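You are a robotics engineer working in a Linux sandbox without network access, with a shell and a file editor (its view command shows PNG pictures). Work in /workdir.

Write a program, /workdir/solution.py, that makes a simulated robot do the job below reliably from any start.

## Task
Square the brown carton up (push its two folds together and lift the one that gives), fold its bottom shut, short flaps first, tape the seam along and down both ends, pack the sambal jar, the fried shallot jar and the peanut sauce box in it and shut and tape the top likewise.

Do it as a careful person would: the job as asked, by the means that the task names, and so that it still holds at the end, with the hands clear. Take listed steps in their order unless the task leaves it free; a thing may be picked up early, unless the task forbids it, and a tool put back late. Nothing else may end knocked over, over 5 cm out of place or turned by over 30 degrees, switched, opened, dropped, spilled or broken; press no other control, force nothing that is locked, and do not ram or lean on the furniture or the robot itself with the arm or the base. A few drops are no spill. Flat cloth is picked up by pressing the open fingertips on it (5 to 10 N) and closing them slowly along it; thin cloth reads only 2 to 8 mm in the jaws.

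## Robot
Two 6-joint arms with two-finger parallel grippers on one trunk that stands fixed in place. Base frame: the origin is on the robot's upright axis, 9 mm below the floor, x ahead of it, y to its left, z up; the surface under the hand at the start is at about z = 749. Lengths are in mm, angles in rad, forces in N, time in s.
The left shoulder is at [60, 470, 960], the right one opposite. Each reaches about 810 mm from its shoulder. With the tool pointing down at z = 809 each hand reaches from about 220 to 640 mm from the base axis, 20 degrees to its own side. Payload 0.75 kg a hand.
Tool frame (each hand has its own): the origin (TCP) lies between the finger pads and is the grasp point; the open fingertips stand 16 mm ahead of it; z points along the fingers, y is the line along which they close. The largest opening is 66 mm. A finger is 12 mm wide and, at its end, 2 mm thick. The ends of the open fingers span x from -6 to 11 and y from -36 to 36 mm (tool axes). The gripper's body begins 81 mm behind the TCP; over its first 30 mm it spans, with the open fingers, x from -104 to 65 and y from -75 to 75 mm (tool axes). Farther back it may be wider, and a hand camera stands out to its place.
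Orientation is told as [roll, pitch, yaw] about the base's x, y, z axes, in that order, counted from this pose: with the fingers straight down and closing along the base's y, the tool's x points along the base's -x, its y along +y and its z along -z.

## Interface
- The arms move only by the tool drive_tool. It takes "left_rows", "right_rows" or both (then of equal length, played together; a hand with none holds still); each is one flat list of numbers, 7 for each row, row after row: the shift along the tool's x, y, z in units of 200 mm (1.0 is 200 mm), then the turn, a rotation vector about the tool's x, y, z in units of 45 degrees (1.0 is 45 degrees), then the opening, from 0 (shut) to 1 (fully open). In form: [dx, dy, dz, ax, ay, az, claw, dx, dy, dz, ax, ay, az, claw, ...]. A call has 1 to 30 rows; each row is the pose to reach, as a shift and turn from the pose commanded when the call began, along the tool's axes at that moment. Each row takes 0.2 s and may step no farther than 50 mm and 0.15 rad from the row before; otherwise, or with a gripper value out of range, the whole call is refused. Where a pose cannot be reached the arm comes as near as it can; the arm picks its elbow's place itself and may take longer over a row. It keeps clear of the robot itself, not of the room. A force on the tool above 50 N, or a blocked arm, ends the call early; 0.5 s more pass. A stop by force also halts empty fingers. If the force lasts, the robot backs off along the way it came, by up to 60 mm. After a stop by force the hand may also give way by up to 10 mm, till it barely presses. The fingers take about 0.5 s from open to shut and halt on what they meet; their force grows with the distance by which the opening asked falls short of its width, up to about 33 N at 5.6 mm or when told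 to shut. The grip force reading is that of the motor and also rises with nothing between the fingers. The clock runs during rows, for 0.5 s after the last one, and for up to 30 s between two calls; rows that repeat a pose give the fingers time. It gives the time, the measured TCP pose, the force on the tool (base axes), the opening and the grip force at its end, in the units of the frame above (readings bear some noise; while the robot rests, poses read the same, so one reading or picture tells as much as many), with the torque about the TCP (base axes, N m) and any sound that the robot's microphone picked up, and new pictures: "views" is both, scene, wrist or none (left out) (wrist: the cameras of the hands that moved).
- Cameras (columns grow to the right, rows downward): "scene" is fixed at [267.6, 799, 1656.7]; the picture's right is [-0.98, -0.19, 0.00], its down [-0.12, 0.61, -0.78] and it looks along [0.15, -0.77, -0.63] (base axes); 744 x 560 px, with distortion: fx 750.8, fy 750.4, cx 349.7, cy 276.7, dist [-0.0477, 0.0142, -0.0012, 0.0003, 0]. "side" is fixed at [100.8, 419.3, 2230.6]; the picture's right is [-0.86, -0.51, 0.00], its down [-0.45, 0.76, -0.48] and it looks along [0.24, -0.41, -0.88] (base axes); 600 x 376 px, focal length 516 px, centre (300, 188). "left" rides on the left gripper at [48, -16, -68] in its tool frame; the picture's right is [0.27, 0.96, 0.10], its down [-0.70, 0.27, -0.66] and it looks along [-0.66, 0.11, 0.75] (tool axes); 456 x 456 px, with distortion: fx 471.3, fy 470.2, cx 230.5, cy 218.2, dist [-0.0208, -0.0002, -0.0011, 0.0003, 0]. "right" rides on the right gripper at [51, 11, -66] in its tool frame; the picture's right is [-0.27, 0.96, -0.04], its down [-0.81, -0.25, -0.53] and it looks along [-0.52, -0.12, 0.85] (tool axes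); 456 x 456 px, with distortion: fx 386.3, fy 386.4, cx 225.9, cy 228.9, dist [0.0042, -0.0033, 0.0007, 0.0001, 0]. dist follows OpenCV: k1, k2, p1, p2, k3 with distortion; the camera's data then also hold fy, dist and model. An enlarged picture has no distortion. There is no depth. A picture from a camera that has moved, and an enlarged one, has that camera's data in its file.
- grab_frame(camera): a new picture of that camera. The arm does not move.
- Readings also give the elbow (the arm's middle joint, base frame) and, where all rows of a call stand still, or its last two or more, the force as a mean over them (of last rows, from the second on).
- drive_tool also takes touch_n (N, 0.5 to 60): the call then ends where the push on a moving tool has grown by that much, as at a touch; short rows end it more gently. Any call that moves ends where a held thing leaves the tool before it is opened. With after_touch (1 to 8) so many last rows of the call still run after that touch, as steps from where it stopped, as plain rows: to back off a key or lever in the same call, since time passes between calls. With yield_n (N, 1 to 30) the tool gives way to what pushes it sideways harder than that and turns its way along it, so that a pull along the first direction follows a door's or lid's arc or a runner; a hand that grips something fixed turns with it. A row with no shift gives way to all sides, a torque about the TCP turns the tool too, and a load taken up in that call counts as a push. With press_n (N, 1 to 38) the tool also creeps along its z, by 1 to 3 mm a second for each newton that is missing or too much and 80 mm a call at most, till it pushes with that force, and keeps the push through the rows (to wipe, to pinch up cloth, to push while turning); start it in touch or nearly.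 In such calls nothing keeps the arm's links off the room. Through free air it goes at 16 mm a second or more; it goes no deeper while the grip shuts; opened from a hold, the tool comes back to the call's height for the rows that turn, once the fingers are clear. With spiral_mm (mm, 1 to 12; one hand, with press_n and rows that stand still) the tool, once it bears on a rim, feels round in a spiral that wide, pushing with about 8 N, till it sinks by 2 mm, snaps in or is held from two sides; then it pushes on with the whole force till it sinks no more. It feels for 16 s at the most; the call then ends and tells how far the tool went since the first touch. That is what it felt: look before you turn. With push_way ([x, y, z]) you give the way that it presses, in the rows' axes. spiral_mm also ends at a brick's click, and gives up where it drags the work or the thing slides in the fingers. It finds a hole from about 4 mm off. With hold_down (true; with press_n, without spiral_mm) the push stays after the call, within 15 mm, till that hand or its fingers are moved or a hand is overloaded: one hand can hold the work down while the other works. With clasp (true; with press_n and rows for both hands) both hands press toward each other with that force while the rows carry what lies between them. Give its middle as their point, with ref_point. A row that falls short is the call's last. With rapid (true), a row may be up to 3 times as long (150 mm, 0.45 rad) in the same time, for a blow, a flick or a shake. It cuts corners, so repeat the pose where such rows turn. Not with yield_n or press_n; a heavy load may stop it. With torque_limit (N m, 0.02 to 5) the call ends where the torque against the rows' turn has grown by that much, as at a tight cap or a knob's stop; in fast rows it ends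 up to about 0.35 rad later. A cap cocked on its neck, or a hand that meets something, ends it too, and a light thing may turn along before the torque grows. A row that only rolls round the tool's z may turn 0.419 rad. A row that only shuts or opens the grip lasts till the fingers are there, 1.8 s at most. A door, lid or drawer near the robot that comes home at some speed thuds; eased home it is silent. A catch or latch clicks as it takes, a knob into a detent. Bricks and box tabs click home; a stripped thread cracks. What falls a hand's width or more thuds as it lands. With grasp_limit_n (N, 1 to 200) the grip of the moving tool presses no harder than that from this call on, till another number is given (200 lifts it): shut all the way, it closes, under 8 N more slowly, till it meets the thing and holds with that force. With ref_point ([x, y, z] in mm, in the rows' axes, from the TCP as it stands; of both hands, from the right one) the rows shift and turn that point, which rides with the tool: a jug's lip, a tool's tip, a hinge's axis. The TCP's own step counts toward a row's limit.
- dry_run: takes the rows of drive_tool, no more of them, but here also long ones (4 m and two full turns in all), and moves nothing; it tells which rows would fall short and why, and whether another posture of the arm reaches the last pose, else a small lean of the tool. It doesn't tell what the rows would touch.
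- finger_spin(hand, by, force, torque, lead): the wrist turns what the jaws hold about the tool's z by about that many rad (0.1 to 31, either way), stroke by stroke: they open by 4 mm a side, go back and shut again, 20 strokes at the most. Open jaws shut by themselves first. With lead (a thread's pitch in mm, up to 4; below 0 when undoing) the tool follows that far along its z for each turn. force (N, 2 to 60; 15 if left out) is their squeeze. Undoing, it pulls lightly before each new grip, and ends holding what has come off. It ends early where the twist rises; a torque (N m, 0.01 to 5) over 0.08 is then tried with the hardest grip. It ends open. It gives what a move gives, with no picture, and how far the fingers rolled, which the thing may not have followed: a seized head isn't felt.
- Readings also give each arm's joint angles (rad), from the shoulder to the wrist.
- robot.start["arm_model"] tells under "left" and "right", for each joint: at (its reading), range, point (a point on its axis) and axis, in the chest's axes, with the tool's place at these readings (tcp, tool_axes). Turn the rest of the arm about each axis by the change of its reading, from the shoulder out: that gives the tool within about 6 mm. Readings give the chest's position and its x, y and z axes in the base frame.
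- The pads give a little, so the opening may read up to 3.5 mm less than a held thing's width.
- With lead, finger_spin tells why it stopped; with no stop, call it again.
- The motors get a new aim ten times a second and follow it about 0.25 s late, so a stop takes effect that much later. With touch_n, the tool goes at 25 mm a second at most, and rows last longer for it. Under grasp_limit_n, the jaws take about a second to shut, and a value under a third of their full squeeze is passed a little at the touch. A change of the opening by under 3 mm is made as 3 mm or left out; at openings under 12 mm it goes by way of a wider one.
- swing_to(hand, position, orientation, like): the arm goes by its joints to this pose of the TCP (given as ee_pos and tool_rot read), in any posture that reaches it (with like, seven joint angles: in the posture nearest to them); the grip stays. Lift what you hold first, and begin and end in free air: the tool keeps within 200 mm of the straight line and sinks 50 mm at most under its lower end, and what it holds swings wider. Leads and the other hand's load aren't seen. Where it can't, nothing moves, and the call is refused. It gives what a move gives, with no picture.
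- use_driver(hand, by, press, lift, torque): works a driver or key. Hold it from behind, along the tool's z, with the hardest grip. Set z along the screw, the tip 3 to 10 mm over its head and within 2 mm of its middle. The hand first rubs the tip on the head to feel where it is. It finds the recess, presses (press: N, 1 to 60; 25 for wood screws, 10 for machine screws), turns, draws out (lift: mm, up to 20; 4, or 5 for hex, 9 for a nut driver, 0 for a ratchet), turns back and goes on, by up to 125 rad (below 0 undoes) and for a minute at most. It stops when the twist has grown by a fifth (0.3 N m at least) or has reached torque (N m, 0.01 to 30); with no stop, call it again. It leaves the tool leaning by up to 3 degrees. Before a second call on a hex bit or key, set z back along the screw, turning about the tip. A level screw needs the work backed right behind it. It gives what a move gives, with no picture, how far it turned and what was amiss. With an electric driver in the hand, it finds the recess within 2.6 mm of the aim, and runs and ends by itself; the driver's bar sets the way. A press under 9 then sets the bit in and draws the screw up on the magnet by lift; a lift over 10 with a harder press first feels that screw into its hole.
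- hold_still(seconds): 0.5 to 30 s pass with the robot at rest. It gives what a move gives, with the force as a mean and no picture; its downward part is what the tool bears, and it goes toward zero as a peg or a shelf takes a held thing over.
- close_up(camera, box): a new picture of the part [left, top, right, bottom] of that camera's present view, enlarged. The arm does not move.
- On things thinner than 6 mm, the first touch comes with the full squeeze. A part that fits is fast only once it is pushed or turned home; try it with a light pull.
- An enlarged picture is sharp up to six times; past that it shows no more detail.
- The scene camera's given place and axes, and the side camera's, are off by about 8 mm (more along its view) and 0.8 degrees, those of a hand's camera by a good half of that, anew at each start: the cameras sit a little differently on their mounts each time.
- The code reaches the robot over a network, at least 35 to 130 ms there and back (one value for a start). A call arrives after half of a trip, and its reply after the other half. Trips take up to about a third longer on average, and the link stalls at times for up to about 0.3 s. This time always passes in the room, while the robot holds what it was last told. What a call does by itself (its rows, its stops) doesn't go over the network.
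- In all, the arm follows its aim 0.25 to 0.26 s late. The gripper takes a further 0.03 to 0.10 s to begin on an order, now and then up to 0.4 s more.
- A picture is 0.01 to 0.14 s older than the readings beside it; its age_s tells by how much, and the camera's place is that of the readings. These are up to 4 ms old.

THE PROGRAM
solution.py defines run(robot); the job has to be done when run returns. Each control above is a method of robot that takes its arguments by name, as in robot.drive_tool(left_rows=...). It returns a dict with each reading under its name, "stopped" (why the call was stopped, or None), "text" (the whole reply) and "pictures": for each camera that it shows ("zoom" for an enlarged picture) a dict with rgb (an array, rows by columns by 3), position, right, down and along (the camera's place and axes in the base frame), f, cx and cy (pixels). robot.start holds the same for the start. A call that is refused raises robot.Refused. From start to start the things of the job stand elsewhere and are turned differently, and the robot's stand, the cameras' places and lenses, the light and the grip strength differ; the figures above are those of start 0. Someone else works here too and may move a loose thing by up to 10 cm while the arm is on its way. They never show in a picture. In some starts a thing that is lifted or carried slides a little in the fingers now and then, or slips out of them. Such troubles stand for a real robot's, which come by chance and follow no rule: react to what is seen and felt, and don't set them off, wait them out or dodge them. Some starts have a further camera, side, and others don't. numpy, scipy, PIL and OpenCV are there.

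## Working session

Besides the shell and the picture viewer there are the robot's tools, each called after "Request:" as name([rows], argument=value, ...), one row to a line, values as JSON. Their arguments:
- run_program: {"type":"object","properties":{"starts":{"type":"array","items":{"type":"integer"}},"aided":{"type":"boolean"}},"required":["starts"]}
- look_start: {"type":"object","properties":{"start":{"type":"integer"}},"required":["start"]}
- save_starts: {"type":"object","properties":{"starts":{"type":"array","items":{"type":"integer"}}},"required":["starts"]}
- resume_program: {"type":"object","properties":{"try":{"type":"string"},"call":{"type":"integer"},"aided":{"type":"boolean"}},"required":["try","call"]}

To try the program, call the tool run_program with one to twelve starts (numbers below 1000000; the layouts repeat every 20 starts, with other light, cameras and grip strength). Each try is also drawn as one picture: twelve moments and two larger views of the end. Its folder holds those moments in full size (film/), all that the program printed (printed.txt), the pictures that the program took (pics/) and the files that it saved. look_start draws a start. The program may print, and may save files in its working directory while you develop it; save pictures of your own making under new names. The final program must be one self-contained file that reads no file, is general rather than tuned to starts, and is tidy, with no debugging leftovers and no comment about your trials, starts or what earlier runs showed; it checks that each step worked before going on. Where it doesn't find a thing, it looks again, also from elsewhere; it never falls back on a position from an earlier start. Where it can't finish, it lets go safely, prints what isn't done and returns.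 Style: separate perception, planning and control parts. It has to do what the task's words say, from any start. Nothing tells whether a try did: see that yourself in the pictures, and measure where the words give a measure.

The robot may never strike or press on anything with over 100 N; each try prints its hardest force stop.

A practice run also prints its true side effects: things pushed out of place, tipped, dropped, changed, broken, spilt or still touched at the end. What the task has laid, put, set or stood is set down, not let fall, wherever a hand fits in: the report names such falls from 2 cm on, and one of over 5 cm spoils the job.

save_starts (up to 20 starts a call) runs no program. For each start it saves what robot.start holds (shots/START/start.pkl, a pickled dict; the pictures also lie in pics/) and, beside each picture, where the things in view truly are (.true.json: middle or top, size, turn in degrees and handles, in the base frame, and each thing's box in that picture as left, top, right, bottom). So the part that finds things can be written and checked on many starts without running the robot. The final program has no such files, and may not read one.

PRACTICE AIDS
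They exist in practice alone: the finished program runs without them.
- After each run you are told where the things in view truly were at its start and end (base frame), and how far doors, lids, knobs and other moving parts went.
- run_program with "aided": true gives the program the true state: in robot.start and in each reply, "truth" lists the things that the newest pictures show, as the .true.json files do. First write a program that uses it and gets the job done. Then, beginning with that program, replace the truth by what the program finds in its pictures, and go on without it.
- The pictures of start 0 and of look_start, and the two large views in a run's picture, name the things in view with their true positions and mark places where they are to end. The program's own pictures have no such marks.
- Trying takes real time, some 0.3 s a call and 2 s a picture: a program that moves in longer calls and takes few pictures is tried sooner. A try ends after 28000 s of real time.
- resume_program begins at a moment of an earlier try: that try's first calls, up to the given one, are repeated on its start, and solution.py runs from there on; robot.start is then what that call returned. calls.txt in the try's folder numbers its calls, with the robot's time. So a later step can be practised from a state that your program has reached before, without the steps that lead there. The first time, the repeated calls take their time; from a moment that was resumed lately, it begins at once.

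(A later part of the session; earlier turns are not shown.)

```bash
cd /workdir && cat src/d_vision.py src/e_calib.py src/g_route.py
```

```text
# ======================================================================================
# Perception: pictures, edges and model fitting
# ======================================================================================

COLOUR_AXES = np.array([[.33, .33, .33], [1.2, -1.2, 0], [.6, .6, -1.2]], np.float32)


def camera_pose(picture):
    U, _, V = np.linalg.svd(np.c_[picture["right"], picture["down"], picture["along"]])
    return frame(U @ V, picture["position"])


def sample(image, pixels, mode=cv2.INTER_LINEAR):
    """An image's values at pixels given in an array of any shape; zero outside it."""
    flat = np.asarray(pixels, np.float32).reshape(-1, 2)
    grid = np.resize(flat, (len(flat) // 1024 + 1, 1024, 2))
    values = cv2.remap(image, grid, None, mode).reshape((-1,) + image.shape[2:])
    return values[:len(flat)].reshape(np.shape(pixels)[:-1] + image.shape[2:])


class View:
    """A picture with its camera's lens and pose, and a mask of what the robot leaves clear."""

    def __init__(self, picture, camera, joints=None):
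        self.camera, self.joints = camera, joints
        self.rgb = np.ascontiguousarray(picture["rgb"])
        self.focal = vec(picture["f"], picture.get("fy", picture["f"]))
        self.centre = vec(picture["cx"], picture["cy"]) - .5
        self.dist = np.array(picture.get("dist", np.zeros(5)), float)
        self.told = self.pose = camera_pose(picture)
        self.colour = cv2.GaussianBlur(self.rgb.astype(np.float32) @ COLOUR_AXES.T, (0, 0), .6)
        self.set_clear(np.ones(self.rgb.shape[:2], np.uint8))

    def set_clear(self, clear):
        self.room = cv2.distanceTransform(np.pad(clear, 1), cv2.DIST_L2, 3)[1:-1, 1:-1].copy()

    @property
    def eye(self):
        return self.pose[:3, 3]

    def depth(self, points):
        return (points - self.eye) @ self.pose[:3, 2]

    def pixel_size(self, points):
        return np.maximum(self.depth(points), 1) / self.focal[0]

    def project(self, points):
        d = (points - self.eye) @ self.pose[:3, :3]
        x, y = np.moveaxis(d[..., :2] / np.maximum(d[..., 2:], 1), -1, 0)
        k1, k2, p1, p2, _ = self.dist
        r = x * x + y * y
        near, grow = r < 1, 1 + k1 * np.minimum(r, 1) + k2 * np.minimum(r, 1) ** 2
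        return self.centre + self.focal * np.stack([x * grow + near * (2 * p1 * x * y + p2 * (r + 2 * x * x)),
                                                    y * grow + near * (2 * p2 * x * y + p1 * (r + 2 * y * y))], -1)

    def rays(self, pixels):
        flat = (np.reshape(pixels, (-1, 1, 2)) - self.centre) / self.focal
        flat = cv2.undistortPoints(flat, np.eye(3), self.dist).reshape(-1, 2)
        return unit(np.c_[flat, np.ones(len(flat))] @ self.pose[:3, :3].T).reshape(np.shape(pixels)[:-1] + (3,))

    def on_level(self, pixels, z):
        rays = self.rays(pixels)
        return self.eye + rays * (z - self.eye[2]) / np.minimum(rays[..., 2:], -1e-3)

    def shows(self, points, margin=2.):
        return (sample(self.room, self.project(points)) > margin) & (self.depth(points) > 20)

    def outline(self, points, tangents):
        """Pixels of edge points, and unit normals of the edges there."""
        pixels = self.project(points)
        return pixels, unit(self.project(points + tangents) - pixels)[..., ::-1] * [1, -1]

    def cover(self, mask, centres, radii):
        """Blank in a mask the hull of some spheres."""
        front = self.depth(centres) > 12
        if front.any():
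            ring = np.array([self.pose[:3, :3] @ along(a) for a in np.arange(8) * np.pi / 4])
            pixels = self.project(centres[front, None] + radii[front, None, None] * ring).reshape(-1, 2)
            cv2.fillConvexPoly(mask, cv2.convexHull(np.clip(pixels, -8000, 8000).astype(np.int32)), 0)


class Cameras:
    """Takes pictures and gives them their calibrated poses."""

    def __init__(self, rig, start):
        self.rig = rig
        pictures = start["pictures"]
        self.wide = {name: View(pictures[name], name) for name in ("scene", "side") if name in pictures}
        self.fix = {name: np.zeros(6) for name in self.wide}
        self.lens = {h: View(pictures[h], h) for h in HANDS}
        self.on_tool = {h: inv(rig.arms[h].read_pose(start)) @ self.lens[h].told for h in HANDS}

    def mount(self, hand):
        told, error = self.on_tool[hand], self.rig.arms[hand].mount
        return frame(error[:3, :3] @ told[:3, :3], told[:3, 3] + error[:3, 3])

    def place(self, view):
        """Set a view's pose by the calibration as it stands."""
        if view.camera in HANDS:
            view.pose = self.rig.arms[view.camera].tool(view.joints) @ self.mount(view.camera)
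        else:
            view.pose = view.told @ nudge(self.fix[view.camera])
        return view

    def _view(self, picture, camera, margin):
        view = View(picture, camera)
        if camera in HANDS:
            view.joints = self.rig.arms[camera].ideal_joints(view.told @ inv(self.on_tool[camera]),
                                                             self.rig.joints(camera))
        return self.mask_robot(self.place(view), margin)

    def mask_robot(self, view, margin=2.):
        clear = np.ones(view.rgb.shape[:2], np.uint8)
        for hand, arm in self.rig.arms.items():
            frames = arm.links(self.rig.joints(hand))
            parts = arm.parts(self.rig.opening(hand))
            for link, spheres in parts[-2:] if hand == view.camera else parts:
                view.cover(clear, apply(frames[link], spheres[:, :3]), spheres[:, 3] + margin)
        view.set_clear(clear)
        return view

    def take(self, camera, margin=2.):
        return self._view(self.rig.robot.grab_frame(camera=camera)["pictures"][camera], camera, margin)

    def enlarge(self, camera, point, radius):
        """An enlarged picture of a fixed camera round a point."""
        wide = self.place(self.wide[camera])
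        size = vec(*wide.rgb.shape[1::-1])
        half = size / size[1] * np.clip(radius / wide.pixel_size(point), size[1] / 12, size[1] / 2)
        middle = np.clip(wide.project(point), half, size - half)
        box = [int(v) for v in (*(middle - half), *(middle + half))]
        return self._view(self.rig.robot.close_up(camera=camera, box=box)["pictures"]["zoom"], camera, 3.)


def solve(residuals, start, scale, softness, mean=None, rounds=2, trust=.5):
    """Robust least squares with a prior (mean, scale) on the unknowns; gives them and their spread."""
    mean = start if mean is None else mean
    z, eye = (start - mean) / scale, np.eye(len(start))
    for _ in range(rounds):
        r = residuals(mean + z * scale)
        J = np.array([(residuals(mean + (z + 1e-3 * e) * scale) - r) / 1e-3 for e in eye]).T
        step = 0 * z
        for _ in range(12):
            weight = trust / (1 + ((r + J @ step) / softness) ** 2)
            H = J.T @ (J * weight[:, None]) + eye
            step = np.linalg.solve(H, -J.T @ (weight * r) - z)
        z = z + step
    residuals(mean + z * scale)
    return mean + z * scale, np.sqrt(np.diag(np.linalg.inv(H))) * scale


class Edges:
    """The picture's edges that lie nearest to a model's edge points, within a reach (pixels).

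    With innermost, the first strong edge from the model's inside outward is taken instead.
    """

    def __init__(self, view, points, tangents, reach, visible=True, innermost=False, weakest=2.5):
        self.view = view
        pixels, normals = view.outline(points, tangents)
        self.shown = view.shows(points, reach + 1) & visible
        pixels, normals = pixels[self.shown], normals[self.shown]
        offsets = np.arange(-reach - 1, reach + 1.01, .5)
        across = pixels[:, None] + offsets[:, None] * normals[:, None]
        profile = np.mean([sample(view.colour, across + t * normals[:, None, ::-1] * [1, -1], cv2.INTER_CUBIC)
                           for t in (-3, -1.5, 0, 1.5, 3)], 0)
        slope = norm(profile[:, 2:] - profile[:, :-2])
        before, here, after, offsets = slope[:, :-2], slope[:, 1:-1], slope[:, 2:], offsets[2:-2]
        floor = np.maximum(weakest, (.4 if innermost else .15) * here.max(1, keepdims=True))
        peak = (here >= before) & (here > after) & (here > floor)
        best = (peak if innermost else peak * np.sqrt(here) * np.exp(-2 * (offsets / reach) ** 2)).argmax(1)
        a, b, c = (v[np.arange(len(best)), best] for v in (before, here, after))
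        offset = offsets[best] + .25 * (a - c) / np.minimum(a - 2 * b + c, -1e-6)
        found = peak.any(1)
        self.index = np.flatnonzero(self.shown)[found]
        self.normals = normals[found]
        self.pixels = (pixels + normals * offset[:, None])[found]

    def misses(self, points):
        return ((self.view.project(points[self.index]) - self.pixels) * self.normals).sum(1)

    def hits(self, points, within=1.):
        return int((np.abs(self.misses(points)) < within).sum())


class Plan:
    """A level grid of square cells, into which views are redrawn as seen from above."""

    def __init__(self, middle, half, cell):
        self.cell = cell
        xs, ys = (np.arange(-h, h, cell) for h in half)
        self.points = np.stack(np.broadcast_arrays(xs[None], ys[:, None], 0.), -1) + middle

    def draw(self, view, image):
        return sample(image, view.project(self.points))

    def edge_field(self, view, blur):
        """Edge directions (as doubled angles, of length up to one) in the cells."""
        soften = np.clip(.4 * self.cell / view.pixel_size(self.points.mean((0, 1))), .5, 4)
        colour = np.log(view.rgb.astype(np.float32) + 25) @ COLOUR_AXES.T
        colour = self.draw(view, cv2.GaussianBlur(colour, (0, 0), soften))
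        turned = ((cv2.Sobel(colour, -1, 1, 0) + 1j * cv2.Sobel(colour, -1, 0, 1)) ** 2).sum(2) / 16
        size = np.abs(turned) + 1e-9
        shown = cv2.erode(view.shows(self.points).astype(np.uint8), np.ones((3, 3)))
        turned = turned / size * np.clip((np.sqrt(size) - .02) / .08, 0, 1) * shown
        return cv2.GaussianBlur(np.dstack([turned.real, turned.imag]).astype(np.float32), (0, 0), blur / self.cell)

    def match(self, image, pattern, yaws, scales=(1.,)):
        """Best (score, pose, scale) of a pattern: a function of yaw that gives points and their weights."""
        best = (-np.inf, None, None)
        for yaw, scale in itertools.product(yaws, scales):
            points, weights = pattern(yaw)
            cells = np.round(points[:, :2] * scale / self.cell).astype(int)
            half = np.abs(cells).max(0)
            kernel = np.zeros((2 * half[1] + 1, 2 * half[0] + 1, image.shape[2]), np.float32)
            np.add.at(kernel, (cells[:, 1] + half[1], cells[:, 0] + half[0]), weights)
            score = sum(cv2.filter2D(image[..., c], -1, kernel[..., c], borderType=cv2.BORDER_CONSTANT)
                        for c in range(image.shape[2]))
            row, column = np.unravel_index(score.argmax(), score.shape)
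            if score[row, column] / len(points) > best[0]:
                best = (score[row, column] / len(points), planar(*self.points[row, column], yaw), scale)
        return best


def segments(lines, spacing):
    """Points and tangents along straight lines."""
    points, tangents = [], []
    for a, b in np.asarray(lines, float):
        count = max(1, int(norm(b - a) / spacing))
        points.append(a + (b - a) * ((np.arange(count) + .5) / count)[:, None])
        tangents.append(np.tile(unit(b - a), (count, 1)))
    return np.concatenate(points), np.concatenate(tangents)


def edge_pattern(points, tangents):
    def pattern(yaw):
        doubled = 2 * (np.arctan2(tangents[:, 1], tangents[:, 0]) + yaw + np.pi / 2)
        return apply(spin(2, yaw), points), np.c_[np.cos(doubled), np.sin(doubled)]
    return pattern


# ======================================================================================
# Perception: the flat carton, and calibration of arms and cameras on it
# ======================================================================================

class Blank:
    """The flat carton's upper outline. Its frame lies on the table under its middle, with x
    from the short panel's fold to the long panel's."""

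    TOP, HALF = 12., vec(170.5, 119.3)

    def __init__(self):
        def short(x, y):
            return x, y, 7.2 + .035 * (x + 170)

        def long(x, y):
            return x, y, self.TOP

        lines = [(short(-170.3, -42), short(-170.3, 42)), (long(170.5, 46), long(170.5, -46))]
        for corners in ([short(-167.2, 46), short(-167.2, 115.3), short(-32.8, 115.3), short(-32.8, 48)],
                        [long(-27.3, 50), long(-27.3, 119.3), long(167.2, 119.3), long(167.2, 50)]):
            mirrored = [(x, -y, z) for x, y, z in corners[::-1]]
            lines += [*itertools.pairwise(corners), *itertools.pairwise(mirrored)]
        self.points, self.tangents = segments(lines, 6)

    def edges(self, view, pose, reach):
        return Edges(view, apply(pose, self.points), self.tangents @ pose[:3, :3].T, reach, innermost=True)

    def agreement(self, view, pose):
        """How many outline points lie on edges of a view, and what share of those shown."""
        edges = self.edges(view, pose, 2.5)
        hits = edges.hits(apply(pose, self.points))
        return hits, hits / max(1, edges.shown.sum())

    def search(self, view, middle, half, yaws, scales, blur):
        """Pixels of the outline's best match in a view, with the pose that it has there."""
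        plan = Plan(middle + self.TOP * UP, half, 4.)
        _, pose, scale = plan.match(plan.edge_field(view, blur), edge_pattern(self.points, self.tangents), yaws, scales)
        pose = shift(-self.TOP * UP) @ pose
        return view.project(apply(pose, self.points * [scale, scale, 1])), pose

    def sight(self, view, pose, doubt):
        """Shift and turn a view until the carton at this pose lies on its edges; tells whether it does."""
        told, points, error = view.pose, apply(pose, self.points), np.zeros(6)

        def moved(v):
            view.pose = told @ nudge(v)
            return view

        for span, blur in ((12, 6), (4, 3.5)):
            pixels, _ = self.search(view, pose[:3, 3], (340, 340), heading(pose[:, 0]) + rad(np.linspace(-span, span, 9)),
                                    (.94, .97, 1., 1.03, 1.06), blur)
            error, _ = solve(lambda v: (moved(v).project(points) - pixels).ravel(), error, doubt, 30,
                             mean=np.zeros(6), rounds=3, trust=.005)
        for reach in (10, 7, 5, 3):
            edges = self.edges(view, pose, reach)
            error, _ = solve(lambda v: moved(v) and edges.misses(points), error, doubt, reach / 6, mean=np.zeros(6))
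        hits, share = self.agreement(view, pose)
        return hits > 70 and share > .6 and np.abs(error / doubt).max() < 4.5


BLANK = Blank()
FIXED_DOUBT = vec(8, 8, 14, .014, .014, .014)
HAND_DOUBT = vec(10, 10, 10, .06, .06, .06)


def find_blank(view, table):
    """Rough pose of the flat carton anywhere before the robot, or None."""
    told = view.pose
    _, pose = BLANK.search(view, vec(450, -150, table), (420, 640), rad(np.arange(0, 360, 3)), (1.,), 5)
    seen = BLANK.sight(view, pose, HAND_DOUBT)
    view.pose = told
    return pose if seen else None


def calibrate(cameras, views, pose, pose_doubt=vec(25, 25, 15, .05)):
    """Fit the errors of both arms and of the fixed cameras, and the flat carton's pose, to views of it.

    Gives that pose and the views that agree with the result.
    """
    arms, fixed = cameras.rig.arms, list(cameras.fix)
    scales = [pose_doubt, *[Arm.ERROR_SCALE] * 2, *[FIXED_DOUBT] * len(fixed)]
    scale, cuts = np.concatenate(scales), np.cumsum([len(s) for s in scales])[:-1]

    def adopt(unknowns):
        change, *errors = np.split(unknowns, cuts)
        for hand, error in zip(HANDS, errors):
            arms[hand].set_error(error)
        cameras.fix.update(zip(fixed, errors[2:]))
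        return pose @ planar(*change)

    def fit(unknowns, found, softness):
        def misses(v):
            points = apply(adopt(v), BLANK.points)
            return np.concatenate([cameras.place(e.view) and e.misses(points) for e in found])
        return solve(misses, unknowns, scale, softness, mean=0 * scale)[0]

    unknowns, good = 0 * scale, []
    for _ in range(3):
        now = adopt(unknowns)
        good = [v for v in views if cameras.place(v) in good or BLANK.sight(v, now, HAND_DOUBT)]
        if not good:
            break
        found = [BLANK.edges(v, now, 3) for v in good]
        for softness in (20, 3, .7):
            unknowns = fit(unknowns, found, softness)
        good = [v for v in views if BLANK.agreement(cameras.place(v), adopt(unknowns))[1] > .5]
        if len(good) == len(views):
            break
    if good:
        unknowns = fit(unknowns, [BLANK.edges(v, adopt(unknowns), 2.5) for v in good], .4)
    return adopt(unknowns), good


# ======================================================================================
# Planning: clearance and routes through free air
# ======================================================================================

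ROOM = [Box.spanning((-400, -700, 0), (182, 700, 838)),          # the robot's own trunk
        Box.spanning((-900, -2000, 0), (-130, 2000, 3000)),
        Box.spanning((-900, -2000, 1480), (2000, 2000, 3000)),
        Box.spanning((-900, -2000, 0), (2000, -870, 3000)),
        Box.spanning((-900, 870, 0), (2000, 2000, 3000))]


class Space:
    """What one arm has to keep clear of: boxes, and the other arm in a posture."""

    ARM_GAP = 15.

    def __init__(self, rig, hand, boxes, other=None, opening=None, held=None):
        self.arm, drive, rest = rig.arms[hand], rig.drives[hand], rig.drives[OTHER[hand]]
        self.boxes = ROOM + list(boxes)
        self.opening = rig.opening(hand) if opening is None else opening
        self.held = drive.held if held is None else held
        centres, radii = rig.arms[OTHER[hand]].spheres(rest.goal if other is None else other,
                                                       rig.opening(OTHER[hand]), rest.held)
        self.other = centres[0], radii + self.ARM_GAP

    def clearances(self, postures):
        """For each posture, how far each of the arm's spheres is from anything."""
        centres, radii = self.arm.spheres(postures, self.opening, self.held)
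        others, sizes = self.other
        square = (centres ** 2).sum(-1)[..., None] - 2 * centres @ others.T + (others ** 2).sum(-1)
        nearest = (np.sqrt(np.maximum(square, 0)) - sizes).min(-1)
        for box in self.boxes:
            nearest = np.minimum(nearest, box.distance(centres))
        return nearest - radii

    def clearance(self, postures):
        return self.clearances(postures).min()

    def route(self, start, goal, margin=25.):
        """A joint path that keeps the margin, or near its ends as much as they have themselves."""
        ends = np.array([start, goal])
        at_ends = self.clearances(ends)
        places = self.arm.spheres(ends, self.opening, self.held)[0]
        weights = vec(600, 600, 450, 250, 300, 150) + (0 if self.held is None else 100)

        def line(a, b):
            return np.linspace(a, b, int(norm((b - a) * weights) / 22) + 2)

        def free(a, b):
            path = line(a, b)
            for postures in (path[4::8], path):
                if len(postures):
                    centres = self.arm.spheres(postures, self.opening, self.held)[0]
                    need = np.minimum(*(c - 1.5 + .2 * norm(centres - p) for c, p in zip(at_ends, places)))
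                    if (self.clearances(postures) < np.minimum(need, margin)).any():
                        return False
                    if not self.arm.unfolded(postures).all():
                        return False
            return True

        corners = [start, goal] if free(start, goal) else self._search(start, goal, free, weights)
        return np.concatenate([line(a, b) for a, b in itertools.pairwise(corners)])

    def _search(self, start, goal, free, weights):
        """Corners of a free path, from two random trees grown toward each other."""
        random = np.random.default_rng(0)
        spread = vec(.5, .7, .7, .8, .7, .6)
        low = np.maximum(np.minimum(start, goal) - spread, np.maximum(self.arm.low + .05, [-9, -9, .4, -9, -9, -9]))
        high = np.minimum(np.maximum(start, goal) + spread, self.arm.high - .05)
        low[4] = max(low[4], min(.25, start[4], goal[4]))
        trees = [[[start]], [[goal]]]
        for tree in trees:
            pose = self.arm.tool(tree[0][0])
            for away, distance in itertools.product((UP, -pose[:3, 2]), (50, 120)):
                q = self.arm.joints(shift(distance * away) @ pose, tree[0][0])
                if q is not None and free(tree[0][0], q):
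                    tree.append(tree[0] + [q])

        def nearest(tree, q):
            return min(tree, key=lambda branch: norm((branch[-1] - q) * weights))

        for turn in range(2500):
            target = random.uniform(low, high)
            branch = nearest(trees[turn % 2], target)
            q = branch[-1] + (target - branch[-1]) * min(1, random.uniform(40, 300) / norm((target - branch[-1]) * weights))
            if not free(branch[-1], q):
                continue
            trees[turn % 2].append(branch + [q])
            meeting = nearest(trees[1 - turn % 2], q)
            if free(q, meeting[-1]):
                corners = (branch + [q] + meeting[::-1])[::-1 if turn % 2 else 1]
                for _ in range(50):
                    (i, a), (j, b) = (divmod(t, 1) for t in np.sort(random.uniform(0, len(corners) - 1, 2)))
                    i, j = int(i), int(j)
                    a, b = (corners[k] + t * (corners[k + 1] - corners[k]) for k, t in ((i, a), (j, b)))
                    if i < j and free(a, b):
                        corners = corners[:i + 1] + [a, b] + corners[j + 1:]
                return corners
        raise Trouble(f"the {self.arm.hand} arm finds no free way")


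def viewpoints(cameras, space, target, distances, count, seed=0, steepest=-.6):
    """Random free postures in which a hand's camera looks at a point from above."""
    random, arm, found = np.random.default_rng(seed), space.arm, []
    back = inv(cameras.mount(arm.hand))
    for _ in range(60 * count):
        ray = unit(random.normal(size=3))
        if ray[2] > steepest:
            continue
        camera = frame(aim(ray, x=random.normal(size=3)), target - random.uniform(*distances) * ray)
        q = arm.joints(camera @ spin(0, -.1) @ back)
        if q is not None and arm.leeway(q) > .12 and abs(q[3]) < 1.7 and abs(q[5]) < 2.2 \
                and arm.unfolded(q) and space.clearance(q) > 45:
            found.append(q)
            if len(found) == count:
                break
    return np.reshape(found, (-1, 6))


def most_varied(postures, count, first):
    """Some postures that differ most from each other, in an order that keeps the ways short."""
    weights = vec(1.5, 1.5, 1.5, 1, 1.5, .7)
    chosen = list(postures[:1])
    while len(chosen) < min(count, len(postures)):
        chosen.append(max(postures, key=lambda q: norm((np.array(chosen) - q) * weights).min()))
    tour = [first]
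    while chosen:
        tour.append(chosen.pop(int(np.argmin(norm(np.array(chosen) - tour[-1])))))
    return tour[1:]
```

```bash
cd /workdir && cat src/dev.py exp/lib1.py exp/lib2.py; for f in 4 13 15 16 22 23 24 25; do echo "#### e$f"; cat exp/e$f.py; done; cat b.sh l.sh tmp/mock.py tmp/off.py
```

```text
# ---------------- development helpers ----------------
import pickle, time, sys, os
np.set_printoptions(precision=1, suppress=True, linewidth=200)
import builtins
def print(*a):
    with open('log.txt','a') as f: builtins.print(*a,file=f)
class Tap:
    """wraps the robot: counts calls, keeps the truth"""
    def __init__(s,robot,n=0):
        s._r=robot; s.n=n; s.truth={}; s.start=robot.start; s.Refused=robot.Refused; s._note(robot.start)
    def _note(s,r):
        for t in r.get('truth',[]): s.truth[t['name']]=dict(t,n=s.n)
        odd=[l for l in r['text'].split('\n') if not l.startswith(('left_','right_','chest','time','stops so far','taken')) and 'joints allow' not in l and 'times; it has' not in l and l!='heard: rip' and l]
        if odd: print('  !!',s.n,odd)
    def __getattr__(s,name):
        f=getattr(s._r,name)
        def call(**kw):
            s.n+=1; r=f(**kw); s._note(r); return r
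        return call
def state(tap,tag='',more=(),rig=None,hs=HANDS):
    T=tap.truth; o=f'[{tap.n}] {tag}: '
    for n in ('brown carton',)+tuple(more):
        c=T.get(n)
        if c: o+=f"{n.split()[-1]} {[int(x) for x in c['centre']]} yaw {c['yaw']:.0f} tilt {c.get('tilt')}{'*' if c['n']!=tap.n else ''} "
    for n,t in sorted(T.items(),key=lambda x:x[0].split()[::-1]):
        if 'now' in t: o+='' if abs(t['now'])<.5 else ''.join(w[0] for w in n.split()[2:])+f"={t['now']:.0f}{'*' if t['n']!=tap.n else ''} "
    if rig:
        for h in hs: o+=f"|{h[0]} e{rig.tips(h)-apply(rig.goal(h),FINGERTIP*UP)} F{[round(f) for f in rig.reading[h+'_wrist_force']]} o{rig.opening(h):.1f}"
    print(o)
def arms(rig,*hs):
    for h in hs or HANDS:
        T=rig.tool(h); G=rig.goal(h); r=rig.reading
        print('     ',h,'tip',rig.tips(h),'err',T[:3,3]-G[:3,3],'rerr',deg(logm(T[:3,:3]@G[:3,:3].T)),'F',r[h+'_wrist_force'],'open',r[h+'_opening'],r[h+'_finger_force'])
def true_blank(T):
    c=T['brown carton']; O=vec(*c['centre'][:2],c['centre'][2]-1.8); yaw=rad(c['yaw'])
    O[2]=np.mean([O[2],c['foot_top_z'][0],c['foot_top_z'][1]-3.6])
    if 'brown carton back wall' in T and T['brown carton back wall']['n']==c['n'] and T['brown carton back wall']['now']>150: yaw=heading(vec(*T['brown carton back wall']['pivot'])-O)
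    return planar(*(O+70*along(yaw)),yaw)
def save_view(v,name,points=(),scale=1):
    im=v.rgb[...,::-1].copy()
    if len(points): im[v.room==0]=im[v.room==0]*.7+np.array([60,0,0])
    if scale!=1: im=cv2.resize(im,None,fx=scale,fy=scale,interpolation=cv2.INTER_CUBIC)
    for P,col in zip(points,((255,0,0),(0,255,0),(0,0,255))):
        for a in (v.project(P)+.5)*scale-.5:
            if np.abs(a).max()<5000: cv2.circle(im,tuple(np.round(a).astype(int)),1,col,-1)
    cv2.imwrite(name+'.png',im)

UNKNOWN=[Box.spanning((150,-1200,0),(1500,900,850)),Box.spanning((620,-800,0),(1500,400,1040)),Box.spanning((700,-1200,0),(1500,900,2040))]
def dump(robot,rig,cams,**extra):
    d=dict(n=robot.n,start=robot.start,truth=robot.truth,err={h:rig.arms[h].error for h in HANDS},fix=cams.fix,drives={h:vars(rig.drives[h]) for h in HANDS},extra=extra)
    pickle.dump(d,open(f'state{robot.n}.pkl','wb')); print('STATE',robot.n)
def restore(robot,path):
    d=pickle.load(open('/workdir/runs/'+path,'rb')); now=robot.start
    robot=Tap(robot,d['n']); robot.truth={**d['truth'],**robot.truth}; robot.start=d['start']
    rig=Rig(robot); cams=Cameras(rig,robot.start); rig.reading=now; cams.fix=d['fix']
    for h in HANDS: rig.arms[h].set_error(d['err'][h]); rig.drives[h]=Drive(**d['drives'][h])
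    return robot,rig,cams,d['extra']
def prelude(robot):
    robot=Tap(robot); rig=Rig(robot); cams=Cameras(rig,robot.start)
    for h in HANDS: rig.restart(h)
    home={h:rig.arms[h].joints(frame(TOOL_DOWN,(300,s*640,1060))) for h,s in zip(HANDS,(1,-1))}
    def go(h,q): rig.play({h:Space(rig,h,UNKNOWN).route(rig.drives[h].goal,q)},220)
    for h in HANDS: go(h,home[h])
    cams.take('side'); tb=true_blank(robot.truth)
    views=[cams.enlarge(c,tb[:3,3],260) for c in cams.wide]; E=[]
    for h in HANDS:
        vp=viewpoints(cams,Space(rig,h,UNKNOWN),tb[:3,3],(330,560),60,steepest=-.55)
        for q in most_varied(vp,7,home[h]):
            go(h,q); E.append(np.r_[rig.tool(h)[:3,3]-rig.goal(h)[:3,3],deg(rig.joints(h)-q)]); views.append(cams.take(h,6))
        go(h,home[h])
    print('tracking mean',np.mean(E,0),'sd',np.std(E,0))
    pose,good=calibrate(cams,views,tb,vec(.3,.3,.3,.001)); print('calibrated',len(good),len(views))
    cams.take('side'); dump(robot,rig,cams,blank=pose)
    return robot,rig,cams,dict(blank=pose)
def true_boxes(T,table,skip=()):
    out=[Box.spanning((150,-1200,0),(1500,900,table))]
    for n,t in T.items():
        if n in skip or 'brown' in n or 'size' not in t or 'centre' not in t: continue
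        out.append(Box(planar(*t['centre'],rad(t.get('yaw',0))),vec(*t['size'])/2))
    return out
def goto(rig,h,T,boxes,speed=200):
    q=rig.arms[h].joints(T)
    if q is None: raise Trouble(f'{h} no IK')
    rig.play({h:Space(rig,h,boxes).route(rig.drives[h].goal,q)},speed)
GOODS=('fried shallot jar','sambal jar','peanut sauce box')
def down(yaw): return spin(2,yaw)[:3,:3]@TOOL_DOWN
def true_move(robot,rig,name,to,table,h='left',toyaw=0.):
    t=robot.truth[name]; top=t['foot_top_z'][1]; yaw=wrap(rad(t['yaw']),np.pi) if 'box' in name else 0.
    boxes=true_boxes(robot.truth,table); G=tips_at(vec(*t['centre'][:2],top-(22 if 'box' in name else 14)),down(yaw))
    goto(rig,h,shift(0,0,60)@G,boxes); rig.settle(h); rig.move({h:G},60); rig.grip(h,0,15); state(robot,'grip',(name,),rig,[h])
    P=frame(down(toyaw),(*to,G[2,3]+1))
    rig.move({h:[shift(0,0,110)@G,shift(0,0,110)@P,shift(0,0,15)@P]},150); rig.move({h:P},40); rig.grip(h,66); rig.move_by(h,90*UP); state(robot,'set',(name,))
def drag(robot,rig,goal,table,h='right',at=vec(0,0,0),f=8):
    B=true_blank(robot.truth); rel=tips_at(at+10*UP,aim(-UP,y=-X))
    boxes=true_boxes(robot.truth,table); goto(rig,h,shift(0,0,40)@B@rel,boxes); rig.settle(h); rig.move({h:B@rel},40); rig.press({h:-f*UP}); state(robot,'pressed',rig=rig,hs=[h])
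    rig.move({h:goal@rel},60); state(robot,'dragged',rig=rig,hs=[h]); rig.press({h:0*UP}); rig.move_by(h,60*UP); state(robot,'off')
ROLLER=vec(141.5,-49.5,29)
def gun_pose(centre,travel,alpha):
    z=np.cross(UP,travel); R=np.c_[-UP,-travel,z]@spin(2,-rad(alpha))[:3,:3]
    return frame(R,centre-R@ROLLER)
def gun_err(robot,rig,grasp,tag=''):
    g=robot.truth['red tape gun']; G=rig.tool('right')@inv(grasp)
    print(f"   gun {tag}{'*' if g['n']!=robot.n else ''} centre",apply(inv(G),g['centre'])-[0,0,29],'handle',apply(inv(G),g['handles'][0])-[-93,-18.5,29],'tilt',g['tilt'],'open',rig.opening('right'),rig.reading['right_finger_force'],'M',rig.reading['right_moment'])
def take_gun(robot,rig,cams,table,x=-45,z=12,tilt=0):
    g=robot.truth['red tape gun']; G=planar(*g['centre'][:2],table,rad(g['yaw'])); h='right'
    grasp=tips_at(vec(x,-18,z),aim(lean(X,rad(tilt)),y=Y)); boxes=true_boxes(robot.truth,table)
    goto(rig,h,shift(0,0,70)@G@grasp,boxes); rig.grip(h,45); rig.settle(h); rig.move({h:G@grasp},50); rig.grip(h,0,200); gun_err(robot,rig,grasp,'gripped')
    rig.drives[h].load=(.3,apply(inv(grasp),(25,0,29)))
    rig.move_by(h,100*UP,60); gun_err(robot,rig,grasp,'lifted'); state(robot,rig=rig,hs=[h])
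    return G,grasp

def true_carton(tap):
    """x along, z toward the carton's top, origin in the middle"""
    T={k[13:]:t for k,t in tap.truth.items() if k.startswith('brown carton') and t['n']==tap.n}
    loc={'front':(0,71.8),'back':(0,-71.8),'left':(-101.8,0),'right':(101.8,0)}; P,Q=[],[]
    for k,t in T.items():
        w=k.split()
        if k=='': P.append((0,71.8,0)); Q.append(t['centre'])
        elif w[-1]=='wall': P.append((*loc[w[0]],0)); Q.append(t['centre'])
        elif w[-1]=='flap': P.append((*loc[w[0]],(48 if w[0] in('front','back') else 44.2)*(1 if w[1]=='top' else -1))); Q.append(t['pivot'])
    P,Q=np.array(P,float),np.array(Q,float); R=Rotation.align_vectors(Q-Q.mean(0),P-P.mean(0))[0].as_matrix()
    return frame(R,Q.mean(0)-R@P.mean(0))
def cstate(tap,tag='',rig=None,hs=HANDS):
    C=true_carton(tap); o=f'[{tap.n}] {tag}: C{C[:3,3]} yaw {deg(heading(C[:,0])):.0f} tilt {deg(np.arccos(np.clip(C[2,2],-1,1))):.0f} '
    for n,t in sorted(tap.truth.items(),key=lambda x:x[0].split()[::-1]):
        if 'now' in t and n not in('brown carton back wall','brown carton right wall'): o+='' if abs(t['now'])<.5 else ''.join(w[0] for w in n.split()[2:4])+f"={t['now']:.0f}{'*' if t['n']!=tap.n else ''} "
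    if rig:
        for h in hs: o+=f"|{h[0]} e{rig.tips(h)-apply(rig.goal(h),FINGERTIP*UP)}"
    print(o); return C
def touch_pose(point,n,t,rock):
    """open fingertips on a line t on a face with outward normal n, the hand rocked about t"""
    R=expm(rock*t)@aim(-n,y=t); return tips_at(point+n*6*abs(np.sin(rock)),R)
def snap(cams,name,C,r=230,cam='scene'):
    save_view(cams.enlarge(cam,C[:3,3],r),name); cams.take('side')
def upright(C):
    """frame with z up, x along the carton"""
    return planar(*C[:3,3],heading(C[:,0]))
def flap_point(U,out,angle,r,side=0.,off=0.):
    """point on the outer face of an upper flap; out = outward direction in U"""
    hinge=out*[101.8,71.8,0]+UP*(44.2 if abs(out[0])>.5 else 48); a=rad(angle)
    return apply(U,hinge+r*(UP*np.cos(a)-out*np.sin(a))+(1.8+off)*(out*np.cos(a)+UP*np.sin(a))+side*np.cross(UP,out))
SIDE={'left':-1,'right':1}
def straddle(U,s,f,P,roll,opening,pitch):
    """lower fingertip at P=(u,w,z over long hinge); s end, f long flap"""
    p,r=rad(pitch),rad(roll); z=vec(-s*np.cos(p),0,-np.sin(p))
    d=np.cos(r)*f*Y+np.sin(r)*vec(-s*np.sin(p),0,np.cos(p))
    return U@tips_at(vec(s*P[0],f*P[1],48+P[2])+d*(opening/2+1),aim(z,y=s*d))
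def short_arc(a,r):
    a=rad(a); return 100-r*np.sin(a)+5*np.cos(a),28,-3.8+r*np.cos(a)+5*np.sin(a)
def fold(robot,rig,cams,U,f,first,boxes,pic=False):
    u,w=U[:3,0],U[:3,1]
    def go(tag,keys,push,speed=40):
        rig.move({h:[straddle(U,SIDE[h],f,*k) for k in keys] for h in HANDS},speed,opening=keys[-1][2],push={h:-SIDE[h]*push[0]*u-f*push[1]*w-push[2]*UP for h in HANDS})
        cstate(robot,tag,rig,['right'])
        if pic and tag in pic: snap(cams,'f_'+tag,shift(0,0,50)@U,150,'side')
    if first:
        for h in HANDS:
            rig.grip(h,66); goto(rig,h,straddle(U,SIDE[h],f,(135,28,40),12,66,30),boxes)
        rig.settle(*HANDS)
        go('touch',[(short_arc(0,45),12,66,30)],(0,0,0))
        go('s20',[(short_arc(a,r),12,66,30) for a,r in((20,45),)],(3.5,0,1))
        go('s50',[(short_arc(a,r),12,66,30) for a,r in((35,43),(50,40))],(3,0,3.5))
        go('s100',[(short_arc(a,r),12,66,32) for a,r in((65,36),(80,30),(100,26))],(-1,0,9))
    else:
        go('over',[((135,28,40),12,66,32)],(0,0,0),80); rig.settle(*HANDS)
        go('in',[((76,28,12),12,66,32)],(0,0,0)); go('s100',[(short_arc(100,26),12,66,32)],(0,0,9))
    go('l0',[((74,28,-4),43,66,32)],(0,0,10))
    go('l30',[((74,28,-4),66,56,32)],(0,0,11))
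    go('l50',[((74,28,-4),78,42,32)],(0,0,11))
    go('l75',[((86,26,-1),85,18,32)],(0,0,11)); rig.wait(10)
    go('open',[((86,26,0),70,60,32)],(0,0,8))
    go('off',[((110,26,8),70,60,32),((160,20,25),60,66,32)],(0,0,0),60)
def yaw_to(robot,rig,cams,table,D,f=8,lift=15):
    C=true_carton(robot); U=upright(C); u=U[:3,0]; boxes=true_boxes(robot.truth,table)+[Box(C,vec(104,74,120))]
    def pose(h,U,off=0):
        s=SIDE[h]; rock=.5*wrap(heading(U[:,0])+np.pi/2)+rad(5); return U@touch_pose(s*(103.6+off)*X,s*X,s*UP,-s*rock)
    for h in HANDS:
        rig.grip(h,50); goto(rig,h,pose(h,U,35),boxes)
    rig.settle(*HANDS); rig.move({h:pose(h,U) for h in HANDS},40)
    rig.press({h:-f*SIDE[h]*u for h in HANDS}); up=shift(0,0,lift)
    for t in np.linspace(0,1,3):
        M=up@blend(U,D,t); rig.move({h:pose(h,M) for h in HANDS},60,push={h:-f*SIDE[h]*M[:3,0] for h in HANDS}); cstate(robot,'yaw',rig)
    rig.move({h:pose(h,D) for h in HANDS},40)
    rig.press({h:0*u for h in HANDS}); rig.move({h:rig.goal(h)@shift(0,0,-40) for h in HANDS},60); cstate(robot,'off',rig)
def roller_at(s,leg=45):
    """roller centre (u,z) and outward normal, s mm along the tape"""
    R=12; q=R*np.pi/2; L=207.2
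    if s<leg: return vec(103.6+R,0,51.6-leg+s),X
    s-=leg
    if s<q: n=vec(np.cos(s/R),0,np.sin(s/R)); return vec(103.6,0,51.6)+R*n,n
    s-=q
    if s<L: return vec(103.6-s,0,51.6+R),UP
    s-=L
    if s<q: n=vec(-np.sin(s/R),0,np.cos(s/R)); return vec(-103.6,0,51.6)+R*n,n
    return vec(-103.6-R,0,51.6-(s-q)),-X
def true_roller(robot,rig,grasp):
    g=robot.truth['red tape gun']; G=rig.tool('right')@inv(grasp)
    if g['n']!=robot.n: return apply(G,ROLLER)*np.nan,0
    c=apply(inv(G),g['centre']); h=apply(inv(G),g['handles'][0]); d=c-h
    a=heading(d)-heading((93,18.5)); b=-np.arctan2(d[2],93)
    return apply(G,c+(spin(2,a)@spin(1,b))[:3,:3]@(ROLLER-[0,0,29])),deg([a,b])
def roll(robot,rig,U,grasp,ss,alpha,f,pull=0,off=0,speed=30,hs=()):
    P=[]; rig.drives['right'].point=apply(inv(grasp),ROLLER)
    for s,al in zip(ss,np.broadcast_to(alpha,len(ss))):
        c,n=roller_at(s); F=U[:3,:3]@(-f*n+pull*np.cross(n,Y)); G=gun_pose(apply(U,c+off*n),-U[:3,0],al)
        P.append(G@shift(0,1.2*(F@G[:3,1]),0)@grasp)
    rig.move({'right':P},speed,push={'right':F}); C=cstate(robot,f's{s} a{al:.0f}',rig,hs)
    r,tw=true_roller(robot,rig,grasp); V=inv(upright(C))
    print('        want',c,'true',apply(V,r),'rigid',apply(V@rig.tool('right')@inv(grasp),ROLLER),'twist',tw,'rip' if 'heard: rip' in rig.reading['text'] else '')
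#### e4
def run(robot):
    robot=Tap(robot); rig=Rig(robot); cams=Cameras(rig,robot.start); t0=time.time()
    unknown=[Box.spanning((150,-1200,0),(1500,900,850)),Box.spanning((620,-800,0),(1500,400,1040)),Box.spanning((700,-1200,0),(1500,900,2040))]
    home={h:rig.arms[h].joints(frame(TOOL_DOWN,(300,s*640,1060))) for h,s in zip(HANDS,(1,-1))}
    def go(h,q): rig.play({h:Space(rig,h,unknown).route(rig.drives[h].goal,q)},220)
    for h in HANDS: go(h,home[h]); arms(rig,h)
    views=[cams.take(c) for c in cams.wide]
    poses=[find_blank(v,741) for v in views]; tb=true_blank(robot.truth)
    for p in poses: print('found',None if p is None else (p[:3,3]-tb[:3,3],deg(heading(p[:,0])-heading(tb[:,0]))),time.time()-t0)
    pose=[p for p in poses if p is not None][0]
    views=[cams.enlarge(c,pose[:3,3],260) for c in cams.wide]
    for h in HANDS:
        vp=viewpoints(cams,Space(rig,h,unknown),pose[:3,3],(330,560),60,steepest=-.55); print(h,len(vp),time.time()-t0)
        for q in most_varied(vp,7,home[h]):
            go(h,q); arms(rig,h); views.append(cams.take(h,6))
        n=robot.n; rig.settle(h); print('settle',robot.n-n); arms(rig,h)
        go(h,home[h])
    print(time.time()-t0)
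    pose,good=calibrate(cams,views,pose); print(time.time()-t0,len(good),len(views))
    print('pose',pose[:3,3]-tb[:3,3],deg(heading(pose[:,0])-heading(tb[:,0])))
    for h in HANDS: e=rig.arms[h].error; print(h,deg(e[:6]),e[6:9],deg(e[9:12]),e[12:15],deg(e[15:18]),e[18:20],deg(e[20:]))
    print([(v.camera,*np.round(BLANK.agreement(cams.place(v),pose),2).tolist()) for v in views])
    for i,v in enumerate(views): save_view(v,f'v{i:02}',[apply(pose,BLANK.points)])
#### e13
def run(robot):
    robot,rig,cams,x=restore(robot,'015_start11/state73.pkl'); table=x['blank'][2,3]; cams.take('side')
    B=true_blank(robot.truth); u,v=B[:3,0],B[:3,1]; boxes=true_boxes(robot.truth,table)
    P=lambda a,b,c: apply(B,(a-70,b,c))
    def S(a,z,l):
        R=aim(lean(-u,rad(l)),x=-v); return tips_at(P(a,0,z)-33*R[:,1]*np.sign(R[:,1]@u),R)
    def L(l,z=0):
        R=aim(lean(u,rad(l)),x=-u); return tips_at(P(-114,0,z)-6*R[:,0],R)
    goto(rig,'left',L(24,40),boxes); goto(rig,'right',S(250,40,45),boxes); rig.settle(*HANDS)
    rig.move({'left':L(24),'right':S(250,7.5,45)},40); rig.press({'left':-10*UP})
    rig.move({'right':S(234,7.5,45)},30); state(robot,'touch',rig=rig)
    a0=94+(rig.tool('right')-rig.goal('right'))[:3,3]@u
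    A=lambda t,l: S(a0+140*np.cos(rad(t)),2.6+140*np.sin(rad(t)),l)
    for t,f in ((3,10),(6,14),(12,13),(20,9),(32,5)):
        rig.move({'right':A(t,45)},40,push={'right':-f*u}); state(robot,f'{t},{f}',rig=rig,hs=['right'])
    for t,f,l,ll in ((50,3,35,32),(70,2,22,42),(85,2,12,50),(98,2,5,50)):
        rig.move({'right':A(t,l),'left':L(ll)},50,push={'right':-f*u,'left':-4*UP}); state(robot,f'{t},{f}',rig=rig)
    rig.move({'right':A(98,0)},50,push={'right':-2*u-10*UP}); state(robot,f'press',rig=rig)
    save_view(cams.enlarge('scene',P(30,0,60),220),f'a0'); cams.take('side')
    rig.press({'left':0*u}); rig.move_by('left',-130*u+100*UP); state(robot,'left off',rig=rig,hs=['right']); dump(robot,rig,cams,**x,B=B,a0=a0)
    t0=98
    for top in (130,140,150):
        rig.move({'right':[A(t,0) for t in np.linspace(t0,top,6)[1:]]},50,push={'right':-4*UP-1*u}); state(robot,f'over {top}',rig=rig,hs=['right'])
        if top==130: save_view(cams.enlarge('scene',P(30,0,60),220),f'a1'); cams.take('side')
        rig.move({'right':[A(t,0) for t in np.linspace(top,95,6)]},50,push={'right':-2*UP}); state(robot,f'  95',rig=rig,hs=['right'])
        rig.move({'right':shift(20*UP)@A(92,0)},50,push={'right':0*UP}); state(robot,'released'); dump(robot,rig,cams,**x,B=B,a0=a0)
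        rig.wait(20); state(robot,'20s')
        t0=180-robot.truth['brown carton back wall']['now']
        if t0<78 or t0>95: break
        B=true_blank(robot.truth); a0=90
        rig.move({'right':[shift(20*UP)@A(t0,0),shift(4*UP)@A(t0,0)]},50); rig.press({'right':-14*UP-2*u})
#### e15
def run(robot):
    robot,rig,cams,x=restore(robot,'020_start11/state93.pkl'); table=x['blank'][2,3]; cams.take('side')
    B=x.pop('B'); a0=x.pop('a0'); u,v=B[:3,0],B[:3,1]
    P=lambda a,b,c: apply(B,(a-70,b,c))
    def S(a,z,l):
        R=aim(lean(v,rad(l)),x=-v); return tips_at(P(a,0,z)-33*R[:,1]*np.sign(R[:,1]@u),R)
    A=lambda t,l=20: S(a0+140*np.cos(rad(t)),7+140*np.sin(rad(t)),l)
    t0=100
    for top,hold in ((133,30),(133,30)):
        rig.move({'right':[A(t) for t in np.linspace(t0,top,6)[1:]]},50,push={'right':-4*UP-1*u}); state(robot,f'over {top}',rig=rig,hs=['right'])
        rig.wait(hold); state(robot,f'held',rig=rig,hs=['right'])
        rig.move({'right':[A(t) for t in np.linspace(top,100,6)]},50,push={'right':-2*UP}); state(robot,f'  100',rig=rig,hs=['right'])
        rig.move({'right':shift(20*UP)@A(96)},50,push={'right':0*UP}); state(robot,'released'); dump(robot,rig,cams,**x)
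        rig.wait(20); state(robot,'20s')
        t0=180-robot.truth['brown carton back wall']['now']
        if t0<76 or t0>87: break
        B=true_blank(robot.truth); a0=90
        rig.move({'right':[shift(20*UP)@A(t0),shift(2*UP)@A(t0)]},50); rig.press({'right':-8*UP-2*u})
#### e16
def run(robot):
    robot,rig,cams,x=restore(robot,'023_start11/state98.pkl'); table=x['blank'][2,3]; cams.take('side')
    C=cstate(robot,'start'); u=C[:3,0]
    boxes=true_boxes(robot.truth,table)+[Box(C,vec(104,74,120))]
    side={'left':-1,'right':1}
    def pose(h,C,rock,off=0):
        s=side[h]; return C@touch_pose(s*(103.6+off)*X,s*X,-s*UP,rad(rock))
    for h in HANDS:
        print(pose(h,C,15)[:3].round(2).tolist())
        rig.grip(h,50); goto(rig,h,pose(h,C,15,35),boxes)
    rig.settle(*HANDS); rig.move({h:pose(h,C,15) for h in HANDS},40); cstate(robot,'touch',rig)
    rig.press({h:-7*side[h]*u for h in HANDS}); cstate(robot,'clasp',rig)
    H=shift(0,0,85)@C; rig.move({h:pose(h,H,15) for h in HANDS},60); cstate(robot,'lifted',rig)
    ts=np.linspace(0,1,7)[1:]
    rig.move({h:[pose(h,H@spin(0,-t*np.pi/2),15-30*t) for t in ts] for h in HANDS},80); cstate(robot,'turned',rig); snap(cams,'a0',H)
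    D=H@spin(0,-np.pi/2); D[2,3]=table+119
    rig.move({h:pose(h,D,-15) for h in HANDS},40); cstate(robot,'down',rig)
    rig.press({h:0*u for h in HANDS}); rig.move({h:pose(h,D,-15,50) for h in HANDS},60); cstate(robot,'off',rig); snap(cams,'a1',D); dump(robot,rig,cams,**x)
#### e22
def run(robot):
    robot,rig,cams,x=restore(robot,'024_start11/state117.pkl'); table=x['blank'][2,3]; cams.take('side')
    C=cstate(robot,'start'); U=upright(C)
    boxes=true_boxes(robot.truth,table)+[Box(C,vec(104,74,120))]
    fold(robot,rig,cams,U,1,True,boxes,('l75',))
    U=upright(true_carton(robot))
    fold(robot,rig,cams,U,-1,False,boxes,('off',)); dump(robot,rig,cams,**x)
    D=planar(410,-20,U[2,3],rad(-45)); yaw_to(robot,rig,cams,table,D); dump(robot,rig,cams,**x)
#### e23
def run(robot):
    robot,rig,cams,x=restore(robot,'034_start11/state159.pkl'); table=x['blank'][2,3]; cams.take('side')
    C=cstate(robot,'start'); U=upright(C); u=U[:3,0]; w=U[:3,1]
    boxes=true_boxes(robot.truth,table)+[Box(C,vec(104,74,110))]
    def pose(h,a,off=0):
        s=-SIDE[h]; l=np.interp(a,[30,90],[50,35])
        return tips_at(flap_point(U,s*Y,a,45,off=off+4),aim(lean(-s*along(rad(75)),rad(l)),x=-UP))
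    def force(h,a,f):
        s=-SIDE[h]; return -f*(s*w*np.cos(rad(a))+UP*np.sin(rad(a)))
    for h in HANDS:
        rig.grip(h,0); goto(rig,h,pose(h,33,25),boxes)
    rig.settle(*HANDS)
    for a,f in ((33,0),(45,2),(60,4),(75,5),(90,5),(95,7)):
        rig.move({h:pose(h,a) for h in HANDS},50,push={h:force(h,a,f) for h in HANDS}); cstate(robot,f'at {a} {f}',rig)
    rig.wait(15)
    for a,f in ((75,3),(50,0)): rig.move({h:pose(h,a) for h in HANDS},50,push={h:force(h,a,f) for h in HANDS})
    rig.move({h:shift(70*UP-100*SIDE[h]*Y)@rig.goal(h) for h in HANDS}); C=cstate(robot,'off')
    boxes=true_boxes(robot.truth,table)+[Box(C,vec(104,74,110))]
    goto(rig,'right',frame(TOOL_DOWN,(300,-600,1060)),boxes); cams.take('scene'); print('red tape gun' in robot.truth)
    G,grasp=take_gun(robot,rig,cams,table)
    snap(cams,'a1',C); dump(robot,rig,cams,**x,G=G,grasp=grasp)
#### e24
def run(robot):
    robot,rig,cams,x=restore(robot,'035_start11/state187.pkl'); table=x['blank'][2,3]; cams.take('side'); grasp=x['grasp']
    rig.drives['right'].load=(.4,rig.drives['right'].load[1])
    C=cstate(robot,'start'); U=upright(C); u=U[:3,0]; w=U[:3,1]
    boxes=true_boxes(robot.truth,table,('red tape gun',))+[Box(C,vec(104,74,100))]
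    L=lambda uu,z: U@tips_at(vec(uu,0,51.6+z),aim(lean(X,rad(20)),x=X))
    rig.grip('left',66); goto(rig,'left',L(0,55),boxes); rig.settle('left')
    rig.move({'left':L(0,2)},40,push={'left':-14*UP}); C=cstate(robot,'held',rig,['left']); U=upright(C)
    rig.drives['right'].held=np.array([(*apply(inv(grasp),p[:3]),p[3]) for p in ((36,9.5,29,62),(135,-42,29,35),(100,-25,29,35),(-130,-18,29,28),(-90,-18,29,28))])
    c,n=roller_at(0); goto(rig,'right',gun_pose(apply(U,c+25*n),-u,0)@grasp,boxes,150); rig.settle('right'); dump(robot,rig,cams,**x,U=U)
    roll(robot,rig,U,grasp,[0],0,0); roll(robot,rig,U,grasp,[0],0,7); rig.wait(2); save_view(cams.take('right'),'a0'); cams.take('side')
    roll(robot,rig,U,grasp,[25],0,7); roll(robot,rig,U,grasp,[45],0,7); save_view(cams.take('right'),'a1'); cams.take('side')
    roll(robot,rig,U,grasp,[50,55],0,7); roll(robot,rig,U,grasp,[60,65],0,7); roll(robot,rig,U,grasp,[105],0,8); save_view(cams.take('right'),'a2'); snap(cams,'a3',shift(60*u+40*UP)@C,130)
    dump(robot,rig,cams,**x,U=U)
#### e25
def run(robot):
    robot,rig,cams,x=restore(robot,'036_start11/state193.pkl'); table=x['blank'][2,3]; cams.take('side'); grasp=x['grasp']; U=x['U']; u=U[:3,0]
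    R=lambda *a,**k: roll(robot,rig,U,grasp,*a,**k)
    R([0],0,0); R([0],0,5); print(robot.truth['red tape gun'],[k for k in rig.reading if not k.startswith(('left','right'))])
    R([25],0,5,2); R([48],0,5,2); R([55],0,5,3); R([60,66],0,5,3); R([85],0,8,3); R([115],0,8,3); snap(cams,'a0',shift(60*u+40*UP)@U,130)
    print([k for k in robot.truth if 'brown' not in k])
    dump(robot,rig,cams,**x)
    rig.move({'left':shift(70*UP-20*u)@rig.goal('left')},40,push={'left':0*u}); cstate(robot,'left up')
    rig.move_by('left',vec(-60,260,30)); snap(cams,'a1',shift(60*u+40*UP)@U,130)
    dump(robot,rig,cams,**x)
#!/bin/bash
cd /workdir; ./mk.sh src/a_geometry.py src/b_kinematics.py src/c_control.py src/d_vision.py src/e_calib.py src/g_route.py src/dev.py "$@"
#!/bin/bash
d=$(ls -d /workdir/runs/* | tail -1); echo $d; cut -c1-${1:-175} $d/log.txt
"""offline dry run of solution.py with a perfect robot: python3 tmp/mock.py"""
import sys,re,pickle,os,numpy as np
from scipy.spatial.transform import Rotation
src=open('/workdir/solution.py').read(); os.makedirs('/tmp/mock',exist_ok=True); os.chdir('/tmp/mock')
g={'__name__':'__main__'}; exec(compile(src,'solution.py','exec'),g)
d=pickle.load(open('/workdir/runs/'+re.findall(r"restore\(robot,'(.*?)'",src)[-1],'rb'))
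Rig=g['Rig']; Rig.joints=lambda s,h: s.drives[h].goal if hasattr(s,'drives') else s.arms[h].read_joints(s.reading)
Rig.opening=lambda s,h: s.drives[h].claw*66 if hasattr(s,'drives') else 66.
class R:
    Refused=KeyError
    def __init__(s): s.start=dict(d['start'],stopped=None,text='',truth=list(d['truth'].values())); s.start['pictures']=dict(s.start['pictures'],zoom=s.start['pictures']['scene'])
    def __getattr__(s,n): return lambda **k: s.start
last=[]; g['print']=lambda *a: last.append(a); g['dump']=lambda *a,**k:0; g['snap']=lambda *a,**k:0
try: g['run'](R()); print('mock ok')
except Exception as e:
    import traceback; print('MOCK FAIL',repr(e),str(last[-1:])[:80]); print([(f.lineno,src.split('\n')[f.lineno-1].strip()[:110]) for f in traceback.extract_tb(e.__traceback__)[1:3]])
import pickle,os,numpy as np
os.makedirs('/tmp/mock',exist_ok=True); _p=print
exec(open('/workdir/solution.py').read()); print=_p
def load(path):
    d=pickle.load(open('/workdir/runs/'+path,'rb'))
    class R: start=d['start']; Refused=KeyError
    return restore(R(),path)
```

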